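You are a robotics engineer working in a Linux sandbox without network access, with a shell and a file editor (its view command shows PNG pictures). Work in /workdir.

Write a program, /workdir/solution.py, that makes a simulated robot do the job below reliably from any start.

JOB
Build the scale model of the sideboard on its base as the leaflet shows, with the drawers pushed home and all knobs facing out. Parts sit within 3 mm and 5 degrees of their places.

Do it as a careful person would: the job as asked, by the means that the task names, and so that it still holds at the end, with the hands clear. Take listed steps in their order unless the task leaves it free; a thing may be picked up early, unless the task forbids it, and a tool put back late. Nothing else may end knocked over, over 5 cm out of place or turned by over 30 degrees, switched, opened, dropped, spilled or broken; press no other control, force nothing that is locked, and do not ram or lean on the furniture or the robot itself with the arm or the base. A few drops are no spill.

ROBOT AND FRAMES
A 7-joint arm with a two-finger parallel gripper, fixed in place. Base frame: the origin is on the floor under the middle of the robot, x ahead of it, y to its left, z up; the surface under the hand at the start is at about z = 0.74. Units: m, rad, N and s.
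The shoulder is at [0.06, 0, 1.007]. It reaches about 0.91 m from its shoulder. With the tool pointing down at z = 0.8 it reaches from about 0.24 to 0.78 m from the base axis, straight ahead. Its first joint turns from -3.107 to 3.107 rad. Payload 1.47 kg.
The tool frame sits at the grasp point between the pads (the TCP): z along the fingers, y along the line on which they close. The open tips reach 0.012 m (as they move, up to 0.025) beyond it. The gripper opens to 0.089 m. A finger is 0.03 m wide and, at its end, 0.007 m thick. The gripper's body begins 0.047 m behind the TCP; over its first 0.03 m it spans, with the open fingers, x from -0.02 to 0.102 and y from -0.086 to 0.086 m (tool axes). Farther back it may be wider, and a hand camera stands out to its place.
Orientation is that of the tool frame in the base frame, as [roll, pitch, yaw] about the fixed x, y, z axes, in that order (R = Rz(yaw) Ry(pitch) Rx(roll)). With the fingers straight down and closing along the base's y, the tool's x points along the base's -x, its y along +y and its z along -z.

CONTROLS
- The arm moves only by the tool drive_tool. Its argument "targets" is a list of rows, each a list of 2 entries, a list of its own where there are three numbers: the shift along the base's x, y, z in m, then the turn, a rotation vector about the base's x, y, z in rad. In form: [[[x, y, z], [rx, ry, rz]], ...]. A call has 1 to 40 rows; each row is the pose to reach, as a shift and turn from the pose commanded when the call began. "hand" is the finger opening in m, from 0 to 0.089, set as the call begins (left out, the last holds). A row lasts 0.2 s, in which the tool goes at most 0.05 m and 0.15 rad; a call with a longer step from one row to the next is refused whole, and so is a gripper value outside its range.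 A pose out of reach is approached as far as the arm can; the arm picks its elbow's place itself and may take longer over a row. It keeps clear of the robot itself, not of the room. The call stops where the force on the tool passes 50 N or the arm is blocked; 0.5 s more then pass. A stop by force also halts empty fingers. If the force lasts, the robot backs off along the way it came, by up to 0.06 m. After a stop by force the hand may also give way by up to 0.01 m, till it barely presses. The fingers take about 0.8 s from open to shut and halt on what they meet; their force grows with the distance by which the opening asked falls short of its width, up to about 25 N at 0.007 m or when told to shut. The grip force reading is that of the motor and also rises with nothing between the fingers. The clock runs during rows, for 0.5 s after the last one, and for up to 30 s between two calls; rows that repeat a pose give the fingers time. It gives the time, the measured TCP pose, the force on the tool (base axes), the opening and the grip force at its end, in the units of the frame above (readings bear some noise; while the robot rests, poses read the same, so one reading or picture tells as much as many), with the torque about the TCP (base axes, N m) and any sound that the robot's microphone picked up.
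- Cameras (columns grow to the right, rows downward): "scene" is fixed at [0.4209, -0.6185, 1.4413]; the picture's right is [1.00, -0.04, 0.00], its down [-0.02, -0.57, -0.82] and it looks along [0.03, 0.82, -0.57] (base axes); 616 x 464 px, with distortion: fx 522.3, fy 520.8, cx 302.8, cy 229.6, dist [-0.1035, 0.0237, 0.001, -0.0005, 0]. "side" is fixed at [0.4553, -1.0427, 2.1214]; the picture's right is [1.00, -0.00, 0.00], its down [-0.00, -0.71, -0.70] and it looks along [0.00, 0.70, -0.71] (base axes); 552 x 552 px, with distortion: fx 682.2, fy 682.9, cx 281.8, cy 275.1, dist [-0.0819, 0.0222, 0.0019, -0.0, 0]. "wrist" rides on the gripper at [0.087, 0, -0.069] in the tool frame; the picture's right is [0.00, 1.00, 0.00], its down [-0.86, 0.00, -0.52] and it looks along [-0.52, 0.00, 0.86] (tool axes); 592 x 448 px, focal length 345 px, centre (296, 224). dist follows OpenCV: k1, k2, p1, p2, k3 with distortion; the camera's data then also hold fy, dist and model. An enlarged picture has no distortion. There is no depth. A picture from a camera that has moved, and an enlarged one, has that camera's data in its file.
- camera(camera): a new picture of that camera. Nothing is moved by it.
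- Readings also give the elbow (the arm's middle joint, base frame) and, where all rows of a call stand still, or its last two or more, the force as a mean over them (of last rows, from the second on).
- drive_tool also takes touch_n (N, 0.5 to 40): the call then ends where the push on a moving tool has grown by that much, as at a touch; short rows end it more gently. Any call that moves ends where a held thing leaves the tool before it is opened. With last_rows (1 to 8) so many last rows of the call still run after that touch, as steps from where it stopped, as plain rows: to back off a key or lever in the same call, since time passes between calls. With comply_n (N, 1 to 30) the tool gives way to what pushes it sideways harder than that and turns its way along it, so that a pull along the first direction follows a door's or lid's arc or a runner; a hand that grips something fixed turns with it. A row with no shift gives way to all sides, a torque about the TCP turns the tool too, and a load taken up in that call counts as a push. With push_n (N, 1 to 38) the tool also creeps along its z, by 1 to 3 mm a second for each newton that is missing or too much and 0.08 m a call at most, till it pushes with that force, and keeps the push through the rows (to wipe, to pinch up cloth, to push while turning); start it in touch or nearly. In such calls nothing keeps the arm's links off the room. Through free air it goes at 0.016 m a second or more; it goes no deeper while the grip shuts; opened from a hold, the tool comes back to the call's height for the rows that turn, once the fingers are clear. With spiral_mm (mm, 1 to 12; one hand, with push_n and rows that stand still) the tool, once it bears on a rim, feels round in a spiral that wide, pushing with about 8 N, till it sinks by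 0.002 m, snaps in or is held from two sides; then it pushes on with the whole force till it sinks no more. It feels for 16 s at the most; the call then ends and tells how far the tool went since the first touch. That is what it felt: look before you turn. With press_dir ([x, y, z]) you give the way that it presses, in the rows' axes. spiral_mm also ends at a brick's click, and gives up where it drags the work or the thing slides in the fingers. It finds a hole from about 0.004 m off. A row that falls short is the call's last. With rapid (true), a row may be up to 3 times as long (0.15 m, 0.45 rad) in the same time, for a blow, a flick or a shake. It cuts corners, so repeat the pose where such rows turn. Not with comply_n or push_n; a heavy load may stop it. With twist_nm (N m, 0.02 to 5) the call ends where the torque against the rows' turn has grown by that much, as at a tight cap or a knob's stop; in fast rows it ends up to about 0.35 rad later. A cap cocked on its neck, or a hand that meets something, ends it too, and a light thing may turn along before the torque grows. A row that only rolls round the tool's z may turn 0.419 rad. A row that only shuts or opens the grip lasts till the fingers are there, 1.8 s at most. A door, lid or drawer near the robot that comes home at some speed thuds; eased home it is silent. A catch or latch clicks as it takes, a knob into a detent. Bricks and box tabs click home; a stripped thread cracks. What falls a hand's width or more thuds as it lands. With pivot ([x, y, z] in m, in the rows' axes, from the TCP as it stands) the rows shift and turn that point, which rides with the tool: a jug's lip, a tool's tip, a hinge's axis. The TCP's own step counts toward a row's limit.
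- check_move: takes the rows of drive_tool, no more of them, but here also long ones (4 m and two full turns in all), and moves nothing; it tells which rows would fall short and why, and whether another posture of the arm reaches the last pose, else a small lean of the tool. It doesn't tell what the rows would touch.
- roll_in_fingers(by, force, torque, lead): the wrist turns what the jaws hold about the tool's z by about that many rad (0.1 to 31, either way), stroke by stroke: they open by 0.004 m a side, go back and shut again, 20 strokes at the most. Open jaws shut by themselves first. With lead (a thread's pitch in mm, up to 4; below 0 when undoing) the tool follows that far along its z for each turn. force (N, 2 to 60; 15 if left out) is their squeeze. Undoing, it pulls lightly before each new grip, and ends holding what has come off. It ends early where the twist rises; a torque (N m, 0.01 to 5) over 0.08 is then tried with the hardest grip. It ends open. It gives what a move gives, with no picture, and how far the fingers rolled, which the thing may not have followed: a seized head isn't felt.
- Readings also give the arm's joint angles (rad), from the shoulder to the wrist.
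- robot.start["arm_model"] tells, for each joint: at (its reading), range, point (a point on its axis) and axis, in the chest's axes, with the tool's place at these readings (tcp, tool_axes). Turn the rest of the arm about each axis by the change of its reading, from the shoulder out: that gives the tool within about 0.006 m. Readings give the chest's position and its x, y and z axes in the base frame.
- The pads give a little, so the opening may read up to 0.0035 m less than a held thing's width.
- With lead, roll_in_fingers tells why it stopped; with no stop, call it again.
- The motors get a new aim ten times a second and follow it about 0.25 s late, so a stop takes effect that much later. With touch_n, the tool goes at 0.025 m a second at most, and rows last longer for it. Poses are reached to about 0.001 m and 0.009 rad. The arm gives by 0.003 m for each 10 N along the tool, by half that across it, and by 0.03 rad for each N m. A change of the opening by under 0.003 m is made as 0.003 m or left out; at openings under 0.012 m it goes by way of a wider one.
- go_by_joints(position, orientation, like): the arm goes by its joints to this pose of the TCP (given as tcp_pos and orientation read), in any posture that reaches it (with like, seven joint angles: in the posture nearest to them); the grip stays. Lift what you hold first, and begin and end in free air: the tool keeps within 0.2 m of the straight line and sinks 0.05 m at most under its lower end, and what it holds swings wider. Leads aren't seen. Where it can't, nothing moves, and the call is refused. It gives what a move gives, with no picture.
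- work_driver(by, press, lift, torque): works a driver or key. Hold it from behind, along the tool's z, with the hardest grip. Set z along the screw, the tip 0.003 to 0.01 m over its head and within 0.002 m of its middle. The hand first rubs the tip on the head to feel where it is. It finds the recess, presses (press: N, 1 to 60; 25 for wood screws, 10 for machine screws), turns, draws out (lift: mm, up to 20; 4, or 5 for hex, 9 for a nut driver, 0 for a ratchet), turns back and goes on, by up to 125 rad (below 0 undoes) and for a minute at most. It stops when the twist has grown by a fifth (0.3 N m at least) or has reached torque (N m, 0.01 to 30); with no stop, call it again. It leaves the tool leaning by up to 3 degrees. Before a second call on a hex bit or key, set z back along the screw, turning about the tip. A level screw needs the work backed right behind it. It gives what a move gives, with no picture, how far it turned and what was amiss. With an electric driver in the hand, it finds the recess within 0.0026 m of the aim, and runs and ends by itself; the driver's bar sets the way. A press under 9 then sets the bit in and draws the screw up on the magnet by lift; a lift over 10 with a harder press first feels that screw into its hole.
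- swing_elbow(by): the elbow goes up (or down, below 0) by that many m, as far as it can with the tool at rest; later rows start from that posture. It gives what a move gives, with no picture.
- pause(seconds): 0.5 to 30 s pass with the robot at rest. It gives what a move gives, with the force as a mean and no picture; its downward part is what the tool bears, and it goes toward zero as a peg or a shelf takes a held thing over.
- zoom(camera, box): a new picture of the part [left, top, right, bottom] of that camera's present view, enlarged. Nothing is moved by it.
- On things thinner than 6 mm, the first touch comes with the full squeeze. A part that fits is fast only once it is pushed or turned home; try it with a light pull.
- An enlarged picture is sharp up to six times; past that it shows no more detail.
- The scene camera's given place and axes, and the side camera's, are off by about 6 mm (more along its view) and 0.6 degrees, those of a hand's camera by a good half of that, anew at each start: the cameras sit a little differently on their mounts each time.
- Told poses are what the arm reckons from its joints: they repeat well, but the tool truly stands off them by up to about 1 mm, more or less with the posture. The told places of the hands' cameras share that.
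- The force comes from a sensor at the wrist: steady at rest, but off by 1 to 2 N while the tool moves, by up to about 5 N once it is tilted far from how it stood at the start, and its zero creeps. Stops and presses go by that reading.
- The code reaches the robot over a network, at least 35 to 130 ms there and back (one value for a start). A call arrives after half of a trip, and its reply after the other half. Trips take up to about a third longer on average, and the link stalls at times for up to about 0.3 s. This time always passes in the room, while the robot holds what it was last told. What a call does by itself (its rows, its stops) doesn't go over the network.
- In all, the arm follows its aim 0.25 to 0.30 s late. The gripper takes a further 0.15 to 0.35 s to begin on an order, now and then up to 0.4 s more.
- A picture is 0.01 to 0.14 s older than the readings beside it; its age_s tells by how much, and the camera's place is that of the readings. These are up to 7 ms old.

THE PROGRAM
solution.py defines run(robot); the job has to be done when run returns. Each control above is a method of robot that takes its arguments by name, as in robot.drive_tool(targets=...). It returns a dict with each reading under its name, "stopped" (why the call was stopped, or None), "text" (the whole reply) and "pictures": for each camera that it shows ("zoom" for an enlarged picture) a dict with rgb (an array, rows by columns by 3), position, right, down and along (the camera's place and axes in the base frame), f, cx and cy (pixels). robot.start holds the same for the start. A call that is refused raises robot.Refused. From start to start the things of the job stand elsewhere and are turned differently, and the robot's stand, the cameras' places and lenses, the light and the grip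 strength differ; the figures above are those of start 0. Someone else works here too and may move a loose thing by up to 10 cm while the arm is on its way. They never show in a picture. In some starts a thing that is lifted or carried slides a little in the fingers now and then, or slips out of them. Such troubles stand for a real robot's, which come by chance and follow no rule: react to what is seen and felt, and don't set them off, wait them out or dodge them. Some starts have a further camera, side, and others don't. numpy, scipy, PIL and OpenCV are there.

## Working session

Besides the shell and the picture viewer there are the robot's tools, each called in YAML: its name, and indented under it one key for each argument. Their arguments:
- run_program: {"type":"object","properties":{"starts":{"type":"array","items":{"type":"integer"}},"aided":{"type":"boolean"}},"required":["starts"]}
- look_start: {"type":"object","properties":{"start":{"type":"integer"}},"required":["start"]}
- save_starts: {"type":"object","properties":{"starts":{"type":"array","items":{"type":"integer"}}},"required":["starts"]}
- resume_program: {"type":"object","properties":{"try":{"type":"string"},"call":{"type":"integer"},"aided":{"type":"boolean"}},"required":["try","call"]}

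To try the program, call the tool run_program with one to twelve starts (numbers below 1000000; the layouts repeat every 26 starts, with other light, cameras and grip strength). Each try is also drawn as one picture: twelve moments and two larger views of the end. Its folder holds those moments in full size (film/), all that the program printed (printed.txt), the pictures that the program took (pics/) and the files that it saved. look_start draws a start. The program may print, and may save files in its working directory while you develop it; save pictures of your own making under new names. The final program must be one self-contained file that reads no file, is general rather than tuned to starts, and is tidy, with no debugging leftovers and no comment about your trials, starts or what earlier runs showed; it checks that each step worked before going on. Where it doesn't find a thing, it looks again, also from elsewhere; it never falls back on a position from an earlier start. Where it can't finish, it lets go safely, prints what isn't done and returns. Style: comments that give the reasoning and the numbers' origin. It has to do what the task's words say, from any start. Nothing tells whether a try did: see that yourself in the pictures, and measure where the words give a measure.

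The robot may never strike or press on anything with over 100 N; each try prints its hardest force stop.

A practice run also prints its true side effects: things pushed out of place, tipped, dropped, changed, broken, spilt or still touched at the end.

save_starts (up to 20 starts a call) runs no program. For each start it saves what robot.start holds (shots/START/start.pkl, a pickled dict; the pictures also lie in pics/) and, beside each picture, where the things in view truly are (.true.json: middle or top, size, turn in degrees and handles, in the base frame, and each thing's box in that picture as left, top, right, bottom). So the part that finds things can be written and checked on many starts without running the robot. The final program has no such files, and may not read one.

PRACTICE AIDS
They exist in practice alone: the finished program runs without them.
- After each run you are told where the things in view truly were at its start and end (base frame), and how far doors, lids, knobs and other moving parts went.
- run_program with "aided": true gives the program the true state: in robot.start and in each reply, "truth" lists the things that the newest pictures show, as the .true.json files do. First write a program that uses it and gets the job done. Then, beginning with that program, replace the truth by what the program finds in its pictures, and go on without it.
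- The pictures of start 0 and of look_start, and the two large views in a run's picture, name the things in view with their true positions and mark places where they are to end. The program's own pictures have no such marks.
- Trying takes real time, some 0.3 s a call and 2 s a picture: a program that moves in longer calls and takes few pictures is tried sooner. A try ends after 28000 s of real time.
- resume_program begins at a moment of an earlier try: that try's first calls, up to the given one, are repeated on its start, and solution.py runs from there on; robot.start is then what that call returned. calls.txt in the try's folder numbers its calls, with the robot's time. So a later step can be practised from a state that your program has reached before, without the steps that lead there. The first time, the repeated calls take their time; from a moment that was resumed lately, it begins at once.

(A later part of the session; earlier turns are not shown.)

```bash
cd /workdir; cat src/d_kit.py; cat dev/exp5.py
```

```text
# ---------------------------------------------------------------------------- the kit
# Sizes were measured in rectified close-ups of the hand camera. Each part has the model's
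# axes, as it stands in the model, and its origin in the middle of its main body.

UPRIGHT, FACE_UP = np.eye(4), spin(X, -90)


class Handle:
    """Where a part can be pinched: the fingers come from up to the point and close along the axis.

    depths are how far the tips may pass the point, the best first. Handles with a cost of 2 or
    more are for parts that have fallen over. A board that lies can be raised by a handle with a
    lever, which is the length from there to the opposite edge.
    """

    def __init__(self, point, up, axis, width, depths, cost=0.0, rolls=(0,), lever=0.0, steepest=60):
        self.point, self.up, self.axis, self.width = np.array(point, float), up, axis, width
        self.depths, self.cost, self.rolls, self.lever = depths, cost, rolls, lever
        self.pitches = [pitch for pitch in (0, -8, 8, -18, 18, -30, 30, -45, 45, -60, 60) if abs(pitch) <= steepest]


class Grasp:
    """The tool's pose in the part's frame. It is pitched about the closing axis, and rolled off it."""

    PAD = np.array([(x, 0, -z) for x in np.linspace(-15, 15, 11) for z in range(38)])

    def __init__(self, handle, turn, depth, flip, pitch, roll):
        up, closing = handle.up, flip * handle.axis
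        square = np.eye(4)
        square[:3, :3] = np.c_[np.cross(closing, -up), closing, -up]
        square = square @ spin(Y, pitch)
        tool = square @ spin(X, roll)
        # The patch of the pad that lies on the part is centred under the handle's point.
        pad = apply(tool, self.PAD)
        heights = pad @ up - (pad @ up).min()
        patch = pad[heights <= depth].mean(0)
        self.depth = depth + handle.width / 2 * abs(np.sin(np.radians(roll)))
        tip = handle.point - patch + up * (patch @ up - (pad @ up).min() - self.depth)
        behind = pose(-tip_reach(handle.width) * Z)
        self.tool = turn @ shifted(tool, tip) @ behind
        # A thin part turns to lie flat between the pads; a wide one mostly stays as it was met.
        self.flat = turn @ shifted(square, tip) @ behind
        self.closed = self.flat if handle.width < 20 else self.tool
        self.point, self.up = apply(turn, handle.point), turn[:3, :3] @ up
        self.lever = handle.lever * (not roll)
        # 6 mm a side clears the error of a located part, and 3.5 mm frees one that is let go.
        self.width, self.opening = handle.width, min(handle.width + 12, WIDEST)
        self.release = np.clip(handle.width + 7, 12.0, WIDEST)
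        # 12 mm under the width gives the full squeeze, and keeps the tips off the bench if they miss.
        self.squeeze = handle.width - 12 if handle.width > 24 else 0.0
        self.cost = handle.cost + handle.depths.index(depth) + abs(pitch) / 20 + abs(roll) / 4


class Kind:
    """A sort of part. alike lists the axes about which half a turn leaves it the same.

    size is that of its main body. Between two moves it may be set on the bench, turned as in rests.
    """

    def __init__(self, name, shape, size, alike, handles, rests=()):
        self.name, self.shape, self.size, self.handles, self.rests = name, shape, np.array(size), handles, rests
        self.alike = [np.eye(4)] + [spin(axis, 180) for axis in alike]
        self.body = Shape([block(*size)])

    def grasps(self):
        """All ways to pinch it, the plainest first."""
        grasps = [Grasp(handle, *choice) for handle in self.handles for choice in itertools.product(
            self.alike, handle.depths, (-1, 1), handle.pitches, handle.rolls)]
        distinct = {tuple(grasp.tool.round(2).ravel()): grasp for grasp in reversed(grasps)}.values()
        free = [grasp for grasp in distinct
                if hand(max(grasp.opening - 2, grasp.width + 1)).at(grasp.tool).gap(self.shape.solids) > 0]
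        return sorted(free, key=lambda grasp: grasp.cost)

    def nearest(self, frame, other):
        """The pose, among those that look the same as frame, that is turned least from other."""
        return min((frame @ turn for turn in self.alike), key=lambda option: angle_between(option, other))

    def mistakes(self):
        """The turns after which its body has nearly the same outline, but the part is another way round."""
        turns = []
        for vector in Rotation.create_group("O").as_rotvec():
            turn = pose(turn=vector)
            if (np.abs(np.abs(turn[:3, :3]) @ self.size - self.size).max() < 21
                    and all(angle_between(self.nearest(turn, other), other) > 1 for other in turns)):
                turns.append(turn)
        return turns


def wall_kind(name, sides):
    """An upright, 10 x 80 x 90 with 7 mm tenons; grooves and a shelf ledge on the given sides."""
    blocks = [block(10, 65, 90), block((-1.7 if -1 in sides else -5, 1.7), 75, 90)]
    blocks += [block((5 * s, 9 * s), 64, (-7, -3), 0.4) for s in sides]
    handles = [Handle((0, 0, 45), Z, X, 10, (22,)), Handle((0, 0, 45), Z, Y, 80, (22,), 2)]
    for end in (-1, 1):
        blocks += [block(10, (37.5 * end, 40 * end), 90), block(6, (14 * end, 28 * end), 104, 1.2, 0.2)]
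        blocks += [block((5 * s, 9 * s), (29 * end, 32 * end), (-3, 0), 0.4) for s in sides]
        handles += [Handle((12 * end, 0, 45), Z, Y, 80, (26,), 2), Handle((0, 40 * end, 25), end * Y, X, 10, (22,), 2)]
        handles += [Handle((5 * end, 0, z), end * X, Y, 80, (8,), 2) for z in (0, 30)]
    # Where the open hand has no room, a lying upright is fetched by its ledge, or else by a tenon.
    handles += [Handle((9, 0, -5), X, Z, 4, (3.2,), 3, steepest=8)]
    # On its ledge it lies with its top down by 4.8 degrees.
    rests = [spin(Y, 94.8), spin(X, 90)]
    if len(sides) == 1:
        handles += [Handle((-3, y, z), -X, Y, 14, (6.5,), 5, steepest=0) for y in (-21, 21) for z in (-61.5, 61.5)]
        rests += [spin(Y, -90), spin(X, -90)]
    rests.sort(key=lambda rest: abs(rest[2, 1]))
    return Kind(name, Shape(blocks), (10, 80, 90), [Z] * (len(sides) - 1), handles, rests)


def shelf_kind(name, length):
    # On the tray the tips pass below the shelf. At the end of its reach the hand may lean out by 4 degrees, the slope
    # of the shelf's diagonal between the pads; at more than that, the squeeze turns it out of the fingers.
    handles = [Handle((x, 0, 3), Z, Y, 56, depths, 1.5 * (x > 0), {-roll, roll}) for x in (0, length / 2 - 18)
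               for roll, depths in ((0, (10, 4.7)), (4, (10,)))]
    handles += [Handle((0, 0, 3), Z, X, length, (4.7,), 2)] * (length < WIDEST)
    return Kind(name, Shape([block(length, 56, 6, 0.8)]), (length, 56, 6), (X, Y, Z), handles, [UPRIGHT])


def board_handles(length, middles):
    """A board's handles on its upper edge, and others on all edges for when it has fallen."""
    handles = [Handle((x, 0, 44.5), Z, Y, 4, (16, 6), 0, (0, -4, 4), 89) for x in middles]
    handles += [Handle((0, 0, -44.5), -Z, Y, 4, (16, 6), 2, lever=89)]
    for side in (-1, 1):
        handles += [Handle((x * (length / 2 - 10), 0, 44.5 * side), side * Z, Y, 4, (16, 6), 2) for x in (-1, 1)]
        handles += [Handle((side * length / 2, 0, z), side * X, Y, 4, (16, 6), 2, lever=length) for z in (-28, 0, 28)]
        # Where no finger gets under it, it is carried by two opposite edges to a rack's rim.
        for axis, width in ((X, length), (Z, 89))[length > WIDEST:]:
            for depth, cost, steepest in ((8, 2, 18), (3.2, 3, 0)):
                handles.append(Handle((0, 2 * side, 0), side * Y, axis, width, (depth,), cost + (width == WIDEST),
                                      steepest=steepest))
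    return handles


def board_kind(name, length):
    return Kind(name, Shape([block(length, 4, 89, 0.8)]), (length, 4, 89), (X, Y, Z), board_handles(length, [0]))


WALL_X = np.array([-174.0, -72.0, 0.0, 72.0, 174.0])
BAY_X = (WALL_X[1:] + WALL_X[:-1]) / 2
END, DIVIDER = wall_kind("end", (1,)), wall_kind("divider", (-1, 1))
WIDE_SHELF, NARROW_SHELF = shelf_kind("wide shelf", 91), shelf_kind("narrow shelf", 61)
WIDE_BOARD, NARROW_BOARD = board_kind("wide backboard", 98), board_kind("narrow backboard", 68)
# A door is taken beside its knob; it has five dark slats on both faces.
DOOR = Kind("door", Shape([block(98, 4, 89, 0.8), block(7.5, (-10, -4), (34.5, 40.5))],
                          marks=[block((x - 3.8, x + 3.8), 4.3, 62, 0.0) for x in range(-30, 31, 15)]), (98, 4, 89), (),
            board_handles(98, [-23, 23]) + [Handle((0, -10, 37.5), -Y, X, 7.5, (7,), 2)])
BOARDS = WIDE_BOARD, NARROW_BOARD, DOOR
# Only the front, above the knob, can be held while a drawer goes in. The other handles fetch it.
DRAWER = Kind("drawer", Shape([block(61, (-36, -31), 41, 0.6), block(9.5, (-46, -36), 9.5, None),
                               block((-29, -26), (-31, 36), (-20.5, 15.5)), block((26, 29), (-31, 36), (-20.5, 15.5)),
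                               block(52, (33, 36), (-20.5, 15.5)), block(52, (-31, 33), (-20.5, -17.5))]),
              (59, 72, 39), (),
              [Handle((0, -33.5, 20.5), Z, Y, 5, (12,)), Handle((0, 12, 15.5), Z, X, 58, (25,), 0.5),
               Handle((-27.5, 0, 15.5), Z, X, 3, (15,), 1), Handle((27.5, 0, 15.5), Z, X, 3, (15,), 1),
               Handle((0, 34.5, 15.5), Z, Y, 3, (15,), 1), Handle((0, 12, -20.5), -Z, X, 58, (25,), 2),
               Handle((0, -36, 0), -Y, X, 61, (14,), 2), Handle((0, 36, 0), Y, X, 58, (25,), 2),
               Handle((-29, 0, 0), -X, Y, 72, (20,), 2), Handle((29, 0, 0), X, Y, 72, (20,), 2),
               # At the end of the arm's reach it is pinched across its nearest rim.
               Handle((0, -33.5, 20.5), Z, X, 61, (18,), 2), Handle((0, 28, 15.5), Z, X, 58, (18,), 2),
               Handle((-22, 0, 15.5), Z, Y, 72, (14,), 2), Handle((22, 0, 15.5), Z, Y, 72, (14,), 2)],
              # Upside down it slopes, since its front is 5 mm higher than its back.
              [UPRIGHT, FACE_UP, spin(Y, 90), spin(Y, -90), spin(X, 184.3)])
# No finger fits between the two planks, so the second one is held by its upper 6 mm only.
PLANK = Kind("top plank", Shape([block(370, 41.6, 11)], [block((x - 3.25, x + 3.25), 14.5, (-5.5, 2)) for x in WALL_X]),
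             (370, 41.6, 11), (Z,),
             [Handle((0, 0, 5.5), Z, Y, 41.6, (9,)), Handle((0, 0, 5.5), Z, Y, 41.6, (6,), 1, steepest=18),
              Handle((0, 0, -5.5), -Z, Y, 41.6, (9,), 2), Handle((0, 20.8, 0), Y, Z, 11, (22,), 2),
              # Fallen onto the model, it is taken beside the middle divider.
              Handle((24, 0, 5.5), Z, Y, 41.6, (9, 6), 2, (0, -10, 10), steepest=18)], [UPRIGHT])

BASE_TOP = TABLE + 32.0
BASE = Shape([block(364, 80, (-11, 0)), block(320, 106, (-32, -17), None)],
             [block((x - 3.25, x + 3.25), (13.75 * s, 28.25 * s), (-8, 0)) for x in WALL_X for s in (-1, 1)])


class Place:
    """Where a part of a kind belongs, and the straight way on which it gets there.

    stroke is the length of that way from where the part first could touch the model. A part
    may be let go short of home by one of the given lengths, to be pushed the rest of the way.
    """

    def __init__(self, kind, frame, way, stroke, shorts=(0.0,), holder=None, bare=False):
        self.kind, self.frame, self.way, self.stroke = kind, frame, way, stroke
        self.shorts, self.holder = shorts, holder
        # How far short of it a touch may come. On the bare bench any touch will do; a board's height
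        # in the hand is only known to 1.5 mm, but nothing can stop it that near home.
        self.slack = np.inf if bare else 2.7 if kind in BOARDS else 1.2
        # What it costs to get on from here, if the part is only set down to be taken anew.
        self.cost = 0.0
        # A drawer is carried above its floor, by about half of its 2 mm of room under the ledges.
        self.lift = 1.2 * Z * (abs(way @ Z) < 0.5)

    def at(self, frame):
        return Place(self.kind, frame @ self.frame, frame[:3, :3] @ self.way, self.stroke, self.shorts)

    def proud(self, frame, points):
        """How far short of home these points of a part at this pose are."""
        return (apply(self.frame, points) - apply(self.kind.nearest(frame, self.frame), points)) @ self.way

    def contains(self, frame):
        """Whether the middle of a part at this pose is on the way in."""
        offset = (frame - self.frame)[:3, 3]
        return np.linalg.norm(np.cross(offset, self.way)) < 5 and abs(offset @ self.way) < self.stroke + 2

    def holds(self, frame):
        """Whether a part at this pose is on the way in and the right way round, though perhaps not home."""
        return self.contains(frame) and angle_between(self.kind.nearest(frame, self.frame), self.frame) < 8


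# The leaflet's steps 2 to 8; the base of step 1 is already on its jig. Walls sink by their
# 7 mm tenons, shelves rest on ledges 42 mm up, and the backboards stop the drawers.
BAYS = [(BAY_X[k], WIDE_SHELF, WIDE_BOARD) for k in (0, 3)] + [(BAY_X[k], NARROW_SHELF, NARROW_BOARD) for k in (1, 2)]
STEPS = [
    [Place(END, pose((WALL_X[k], 0, 45)) @ spin(Z, turn), -Z, 7) for k, turn in ((4, 180), (0, 0))],
    [Place(DIVIDER, pose((x, 0, 45)), -Z, 7) for x in WALL_X[3:0:-1]],
    [Place(shelf, pose((x, 0, 45)), -Z, 48) for x, shelf, _ in BAYS],
    [Place(board, pose((x, 35, 44.5)), -Z, 90) for x, _, board in BAYS],
    [Place(DRAWER, pose((BAY_X[k], -3, z + 20.5)), Y, 73, (0, 12)) for k, z in ((1, 0), (2, 0), (1, 48))],
    [Place(DOOR, pose((BAY_X[k], -35, 44.5)), -Z, 90) for k in (0, 3)],
    [Place(PLANK, pose((0, y, 95.5)), -Z, 7, np.arange(0, 8.6, 0.5)) for y in (21, -21)],
]


class Holder:
    """A rack or tray with its origin on the bench top; each spot may hold one of its kinds.

    sideways tells which kinds also fit a spot when turned over, and by which turns.
    """

    def __init__(self, name, blocks, spots, kinds, outlines, slot=None, sideways=()):
        slots = [block(*(np.add(spot[k], (-slot[k] / 2, slot[k] / 2)) for k in (0, 1)), (8, blocks[0][1][2]))
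                 for spot in spots if slot]
        self.name, self.shape, self.kinds = name, Shape(blocks, slots, spacing=4.0), kinds
        self.spots, self.sideways = [pose(spot) for spot in spots], dict(sideways)
        self.members = [(Shape(blocks, spacing=5.0), np.eye(4)), *zip(outlines, self.spots)]
        self.full = Shape.joined(self.members)


# Parts stand 8 mm above the bench in the racks' slots; the shelves lie on two rails.
WALL_RACK = Holder("rack of uprights", [block(222, 100, (0, 24.5))], [(46 * k, 0, 60) for k in range(-2, 3)],
                   [END] * 2 + [DIVIDER] * 3, [Shape([block(10, 80, 90)], spacing=5.0)] * 5, (12, 84),
                   {PLANK: [spin(Y, 90)]})
BOARD_RACK = Holder("rack of boards", [block(116, 218, (0, 25))], [(0, 38 * k - 95, 52.5) for k in range(6)],
                    [DOOR, NARROW_BOARD, WIDE_BOARD] * 2,
                    [Shape([block(length, 4, 89, 0.8)], spacing=5.0) for length in (98, 98, 68, 68, 98, 98)],
                    (102, 4.8), {kind: [spin(Y, 90)] + [spin(Y, -90)] * (kind is DOOR) for kind in BOARDS})
TRAY = Holder("tray", [block(208, 132, (0, 4), None), block(210, (-66, -30), (4, 18)), block(210, (30, 66), (4, 18))],
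              [(x, y, 21) for x in (-47, 62) for y in (-48, 48)], [WIDE_SHELF, NARROW_SHELF] * 2,
              [WIDE_SHELF.shape] * 2 + [NARROW_SHELF.shape] * 2)
RAIL_GRASPS = [Grasp(Handle((x, y, 18), Z, Y, 36, (10,)), UPRIGHT, 10, flip, pitch, 0)
               for x, y, flip, pitch in itertools.product((-20, -60, 62), (-48, 48), (-1, 1), (0, -18, 18))]
# The leaflet leans back by 30 degrees from its lower edge; the second box is its prop.
LEAFLET = Shape.joined([(Shape([block(422, (0, 3), (2, 304))], spacing=8.0), spin(X, -30))])
LEAFLET.solids += Solids.of([block(422, (60, 170), (0, 100))])
# ---- dev: shelves experiment: pull the tray, then cycle grasps
def _exp(b):
    arm,bench,P=b.arm,b.bench,b.planner; far=Place(DOOR,pose((0,0,0)),-Z,10); ims=[]
    def say(*a): _print(*a); print('SAY',*a)
    tray=next(h for h in bench.holders if h.kind is TRAY)
    rad=lambda p:np.linalg.norm((p.frame[:3,3]-arm.joints.shoulder)[:2])
    def cycle(part,roll,pitch,width,depth,n):
        res=''
        for _ in range(n):
            obs=bench.obstacles(part)
            def ok(g):
                r=np.degrees(np.arcsin(abs(g.tool[2,1]))); p=np.degrees(np.arcsin(abs(g.tool[2,0])))
                return g.width==width and abs(r-roll*np.cos(np.radians(pitch)))<0.8 and abs(p-pitch)<2 and abs(g.point[0])<1 and abs(g.depth-depth)<3.9
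            gs=[g for g in _GR[part.kind] if ok(g)]
            ef=[P.effort(part.frame@g.tool,(g.width,g.opening),obs) for g in gs]
            if not gs or min(ef)==np.inf: res+='-'; break
            g=gs[int(np.argmin(ef))]
            try:
                b.come_over(Move(part,g,far,None,0)); b.pick(part,g,far); at=arm.aim
                arm.go(shifted(at,40*P.inward(at)+25*Z)); arm.go(at)
                b.put(b.origin,b.origin.frame); res+='o'
            except Trouble as t:
                res+='X'; say('   trouble',t); b.recover(part,None if 0 else far if not b.loaded() else None)
                say('   now',_ps(inverse(tray.frame)@part.frame))
                if abs(part.frame[2,2])<0.995 or abs(part.frame[2,3]-761)>2: return res
        return res
    _GR={}
    for kind in (WIDE_SHELF,NARROW_SHELF):
        hs=[Handle((0,0,3),Z,Y,56,(d,),0,{-r,r}) for r,d in ((7,9),(10,8))]
        _GR[kind]=kind.grasps+Kind('x',kind.shape,kind.size,(X,Y,Z),hs).grasps
    wide=sorted((p for p in bench.parts if p.kind is WIDE_SHELF),key=rad); narrow=sorted((p for p in bench.parts if p.kind is NARROW_SHELF),key=rad)
    for part,args in ((narrow[1],(0,30,61,4.7,3)),(narrow[0],(7,0,56,12.4,3)),(wide[0],(4,45,56,12,3)),(wide[0],(7,18,56,12.4,3)),(wide[1],(10,18,56,12.9,3))):
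        say(part.kind.name,args,cycle(part,*args))
    # move the near wide shelf out of the way, then pull
    place=Place(WIDE_SHELF,next(iter(bench.bare_spots((110,110),wide[0])))@resting(WIDE_SHELF.shape),-Z,8,(0,5),bare=True)
    s=P.direct([wide[0]],[place]); b.come_over(s); b.carry_out(s,far)
    place=STEPS[2][0].at(bench.base.frame); s=P.pull([wide[1]],[place])
    say('pull',s and s.shift.round())
    if s:
        before=tray.frame; b.pull(s.tray,s.grasp,s.shift); say('moved',_ps(tray.frame@inverse(before)),(tray.frame-before)[:3,3].round(1))
        f=wide[1].frame; s=P.direct([wide[1]],[place]); b.come_over(s); say('shelf off by',_ps(inverse(f)@wide[1].frame))
        say('after pull',cycle(wide[1],4,18,56,12,2),cycle(wide[1],4,8,56,12,2))
Builder.build=_exp
```

```bash
cd /workdir; for s in 1005 1031; do echo == $s; tail -40 runs/061_start$s/log.txt | cut -c1-230; done
```

```text
== 1005
    #371 look_round refine guide pics [215] score 1.00 shown 5 d=(0.1 -0.2 -0.0 | 0.0 0.0 0.0)
    #372 look_round refine guide pics [216] score 0.85 shown 23 d=(0.2 0.4 0.0 | -0.0 0.0 -0.0)
    #373 look_round refine guide pics [217] score 0.88 shown 39 d=(0.2 0.1 0.0 | -0.0 0.0 -0.0)
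    #374 look_in_hand refine WIDE_SHELF pics [215, 216, 217] score 0.71 shown 80 d=(-0.1 0.0 -0.0 | -0.0 -0.0 -0.0)
    #375 look_in_hand locate WIDE_SHELF pics [215, 216, 217] score 0.88 shown 82 d=(0.5 0.4 -0.5 | -0.2 0.8 0.4)
    #376 look_round refine guide pics [218] score 1.00 shown 6 d=(-0.1 -0.2 -0.0 | -0.0 0.0 -0.0)
    #377 look_round refine guide pics [219] score 0.83 shown 24 d=(0.2 0.4 0.0 | -0.0 0.0 -0.0)
    #378 look_round refine guide pics [220] score 0.88 shown 39 d=(0.2 0.1 0.0 | -0.0 0.0 -0.0)
    #379 look_in_hand refine WIDE_SHELF pics [218, 219, 220] score 0.88 shown 83 d=(0.1 -0.0 0.1 | 0.0 0.0 0.0)
    #380 look_in_hand locate WIDE_SHELF pics [218, 219, 220] score 0.89 shown 83 d=(-0.2 -0.0 -0.2 | -0.1 0.1 0.0)
  left -4.7 short [ 0.4 -0.8  3.8]
SAY wide shelf (10, 18, 56, 12.9, 3) XXo
    #381 come_over locate WIDE_SHELF pics [221] score 0.97 shown 46 d=(-2.0 1.4 -0.5 | -0.1 -0.6 0.1)
pick call 504 t=772 cpu=140: wide shelf at (201.1 672.3 760.2 | -0.3 -0.0 -27.2) tilt 0 cost 0.00 w 56 d 10 tool [  78.  687.  775. -105.    0.    0.]
put call 508 t=780 cpu=140: (-250.0 -30.0 -29.0 | -0.0 0.0 -0.0) w=55.9 q=[ 1.5  1.  -0.3  1.1  0.3  1.1  1.7]
    #382 look_round refine guide pics [222] score 0.00 shown 0 d=(0.0 0.0 0.0 | 0.0 0.0 -0.0)
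    #383 look_round refine guide pics [223] score 0.98 shown 61 d=(-0.1 -0.3 -0.0 | 0.0 0.0 0.0)
    #384 look_round refine guide pics [224] score 1.00 shown 88 d=(-0.0 -0.4 -0.0 | 0.0 0.0 0.0)
    #385 look_in_hand refine WIDE_SHELF pics [222, 223, 224] score 0.73 shown 80 d=(-0.1 0.3 -0.0 | 0.2 -0.3 -0.1)
    #386 look_in_hand locate WIDE_SHELF pics [222, 223, 224] score 0.95 shown 80 d=(1.4 -0.0 0.6 | 0.1 0.1 -0.1)
Stopped: the wide shelf has slid too far in the fingers. Not in place: end, end, divider, divider, divider, wide shelf, wide shelf, narrow shelf, narrow shelf, wide backboard, wide backboard, narrow backboard, narrow backboard, dr
set_down call 512 t=783 cpu=140: 
put call 512 t=783 cpu=140: (-384.0 82.8 -11.7 | -0.3 -0.1 17.9) w=55.9 q=[ 1.7  0.5 -0.4  2.   0.3  0.7  1.9]
    #387 look_round refine guide pics [225] score 1.00 shown 8 d=(-0.0 -0.1 0.0 | 0.0 0.0 -0.0)
    #388 look_round refine guide pics [226] score 0.98 shown 30 d=(-0.0 0.4 0.0 | -0.0 0.0 -0.0)
    #389 look_round refine guide pics [227] score 0.90 shown 35 d=(0.1 -0.0 0.0 | 0.0 0.0 0.0)
    #390 look_in_hand refine WIDE_SHELF pics [225, 226, 227] score 0.89 shown 109 d=(-0.0 -0.1 -0.0 | 0.2 0.1 -0.1)
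    #391 look_in_hand locate WIDE_SHELF pics [225, 226, 227] score 0.88 shown 109 d=(0.1 -0.1 0.1 | 0.3 -0.0 -0.1)
    #392 look_round refine guide pics [228] score 1.00 shown 2 d=(-0.0 0.0 -0.0 | 0.0 0.0 -0.0)
    #393 look_round refine guide pics [229] score 0.91 shown 32 d=(-0.0 0.3 0.0 | -0.0 0.0 -0.0)
    #394 look_round refine guide pics [230] score 0.85 shown 40 d=(0.3 0.1 0.0 | 0.0 0.0 0.0)
    #395 look_in_hand refine WIDE_SHELF pics [228, 229, 230] score 0.93 shown 103 d=(-0.1 -0.1 -0.1 | 0.1 0.0 -0.1)
    #396 look_in_hand locate WIDE_SHELF pics [228, 229, 230] score 0.92 shown 102 d=(0.1 -0.1 0.2 | 0.2 -0.1 -0.1)
    #397 look_round refine guide pics [231] score 1.00 shown 3 d=(-0.1 -0.1 0.0 | 0.0 0.0 0.0)
    #398 look_round refine guide pics [232] score 0.92 shown 32 d=(0.0 0.3 0.0 | -0.0 0.0 -0.0)
    #399 look_round refine guide pics [233] score 0.87 shown 40 d=(0.3 0.1 0.0 | 0.0 0.0 0.0)
    #400 look_in_hand refine WIDE_SHELF pics [231, 232, 233] score 0.92 shown 103 d=(-0.0 0.0 -0.0 | 0.0 0.0 -0.0)
    #401 look_in_hand locate WIDE_SHELF pics [231, 232, 233] score 0.92 shown 103 d=(0.2 -0.0 0.2 | 0.1 -0.1 -0.0)
      call 526 t=796 drive_tool stopped: stopped in row 14: the force on the tool changed by as much as was asked; the commanded pose now lies on the row's line, as far along as the tool got F=[-0.4, 0.4, 1.0] w=55.9
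  left -0.6 short [-0.4  0.3  0.9]
== 1031
  left -0.8 short [ 0.2 -0.2  1.3]
SAY wide shelf (10, 18, 56, 12.9, 3) Xoo
    #403 come_over locate WIDE_SHELF pics [219] score 1.00 shown 46 d=(0.1 -0.1 0.1 | 0.1 -0.1 -0.0)
pick call 579 t=899 cpu=167: wide shelf at (205.2 674.4 761.0 | -0.2 0.0 155.0) tilt 0 cost 0.00 w 56 d 10 tool [ 78. 690. 776.  77.  -0.   0.]
put call 583 t=905 cpu=167: (-250.0 -30.0 -28.8 | 0.0 0.0 0.0) w=55.9 q=[ 1.1  1.   0.4  1.  -0.4  1.1 -1.2]
    #404 look_round refine guide pics [220] score 0.00 shown 0 d=(0.0 0.0 0.0 | 0.0 0.0 -0.0)
    #405 look_round refine guide pics [221] score 1.00 shown 5 d=(-0.0 0.1 0.0 | -0.0 -0.0 0.0)
    #406 look_round refine guide pics [222] score 1.00 shown 1 d=(-0.0 0.2 0.0 | -0.0 -0.0 0.0)
    #407 look_in_hand refine WIDE_SHELF pics [220, 221, 222] score 0.97 shown 110 d=(0.6 -0.1 0.7 | -0.0 -0.1 -0.1)
    #408 look_in_hand locate WIDE_SHELF pics [220, 221, 222] score 0.97 shown 110 d=(0.7 -0.1 0.7 | 0.0 -0.1 -0.1)
    #409 other_way refine WIDE_SHELF pics [220, 221, 222] score 0.97 shown 110 d=(0.0 -0.0 -0.0 | 0.0 0.1 -0.0)
Stopped: the wide shelf has slid too far in the fingers. Not in place: end, end, divider, divider, divider, wide shelf, wide shelf, narrow shelf, narrow shelf, wide backboard, wide backboard, narrow backboard, narrow backboard, dr
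set_down call 588 t=913 cpu=168: 
put call 588 t=913 cpu=168: (-382.2 86.0 -10.7 | 0.1 0.1 -160.0) w=55.9 q=[ 1.4  0.4 -0.1  2.   0.1  0.7  2. ]
    #410 look_round refine guide pics [223] score 1.00 shown 11 d=(-0.2 -0.1 0.1 | -0.0 0.0 0.0)
    #411 look_round refine guide pics [224] score 0.79 shown 46 d=(-0.4 0.3 0.0 | -0.0 0.0 0.0)
    #412 look_round locate guide pics [224] score 0.79 shown 46 d=(-0.4 0.2 0.0 | -0.0 -0.0 0.1)
    #413 look_round refine guide pics [225] score 0.76 shown 32 d=(-0.2 0.1 0.0 | -0.0 -0.0 0.0)
    #414 look_round locate guide pics [225] score 0.76 shown 32 d=(-0.2 -0.1 -0.0 | -0.0 -0.0 0.2)
    #415 look_in_hand refine WIDE_SHELF pics [223, 224, 225] score 0.84 shown 76 d=(-0.4 -0.1 -0.6 | -0.2 0.3 0.1)
    #416 look_in_hand locate WIDE_SHELF pics [223, 224, 225] score 0.85 shown 76 d=(-0.3 -0.1 -0.5 | -0.2 0.3 0.1)
    #417 other_way refine WIDE_SHELF pics [223, 224, 225] score 0.85 shown 76 d=(-0.1 0.0 0.1 | -0.0 -0.0 -0.0)
    #418 look_round refine guide pics [226] score 1.00 shown 2 d=(0.0 0.1 -0.0 | 0.0 0.0 0.0)
    #419 look_round refine guide pics [227] score 0.79 shown 43 d=(-0.4 0.2 0.0 | -0.0 0.0 -0.0)
    #420 look_round locate guide pics [227] score 0.79 shown 43 d=(-0.5 0.2 0.0 | -0.0 0.0 -0.0)
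    #421 look_round refine guide pics [228] score 0.74 shown 25 d=(-0.3 -0.0 0.0 | -0.0 -0.0 0.0)
    #422 look_round locate guide pics [228] score 0.48 shown 23 d=(1.7 -2.6 -0.0 | -0.0 -0.0 3.0)
    #423 look_in_hand refine WIDE_SHELF pics [226, 227, 228] score 0.86 shown 75 d=(-0.1 0.0 -0.0 | -0.1 0.0 0.0)
    #424 look_in_hand locate WIDE_SHELF pics [226, 227, 228] score 0.84 shown 75 d=(0.1 0.0 0.1 | -0.2 -0.1 -0.0)
    #425 other_way refine WIDE_SHELF pics [226, 227, 228] score 0.86 shown 75 d=(0.0 -0.0 -0.0 | -0.0 0.0 0.0)
    #426 look_round refine guide pics [229] score 1.00 shown 2 d=(0.0 0.2 0.0 | 0.0 -0.0 0.0)
    #427 look_round refine guide pics [230] score 0.80 shown 44 d=(-0.4 0.2 0.0 | -0.0 0.0 -0.0)
    #428 look_round locate guide pics [230] score 0.80 shown 44 d=(-0.5 0.2 0.0 | -0.0 0.0 -0.0)
    #429 look_round refine guide pics [231] score 0.74 shown 26 d=(-0.3 -0.0 0.0 | -0.0 -0.0 0.0)
    #430 look_round locate guide pics [231] score 0.75 shown 26 d=(-0.3 -0.1 0.0 | -0.0 -0.0 0.1)
    #431 look_in_hand refine WIDE_SHELF pics [229, 230, 231] score 0.87 shown 75 d=(0.0 -0.0 0.0 | -0.0 0.0 -0.0)
    #432 look_in_hand locate WIDE_SHELF pics [229, 230, 231] score 0.85 shown 75 d=(0.2 0.0 0.2 | -0.1 -0.1 -0.0)
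    #433 other_way refine WIDE_SHELF pics [229, 230, 231] score 0.86 shown 75 d=(0.0 -0.0 -0.0 | -0.0 0.0 -0.0)
      call 603 t=930 drive_tool stopped: stopped in row 14: the force on the tool changed by as much as was asked; the commanded pose now lies on the row's line, as far along as the tool got F=[-0.1, 0.4, 0.8] w=55.9
  left -1.4 short [-0.2  0.1  0.8]
```

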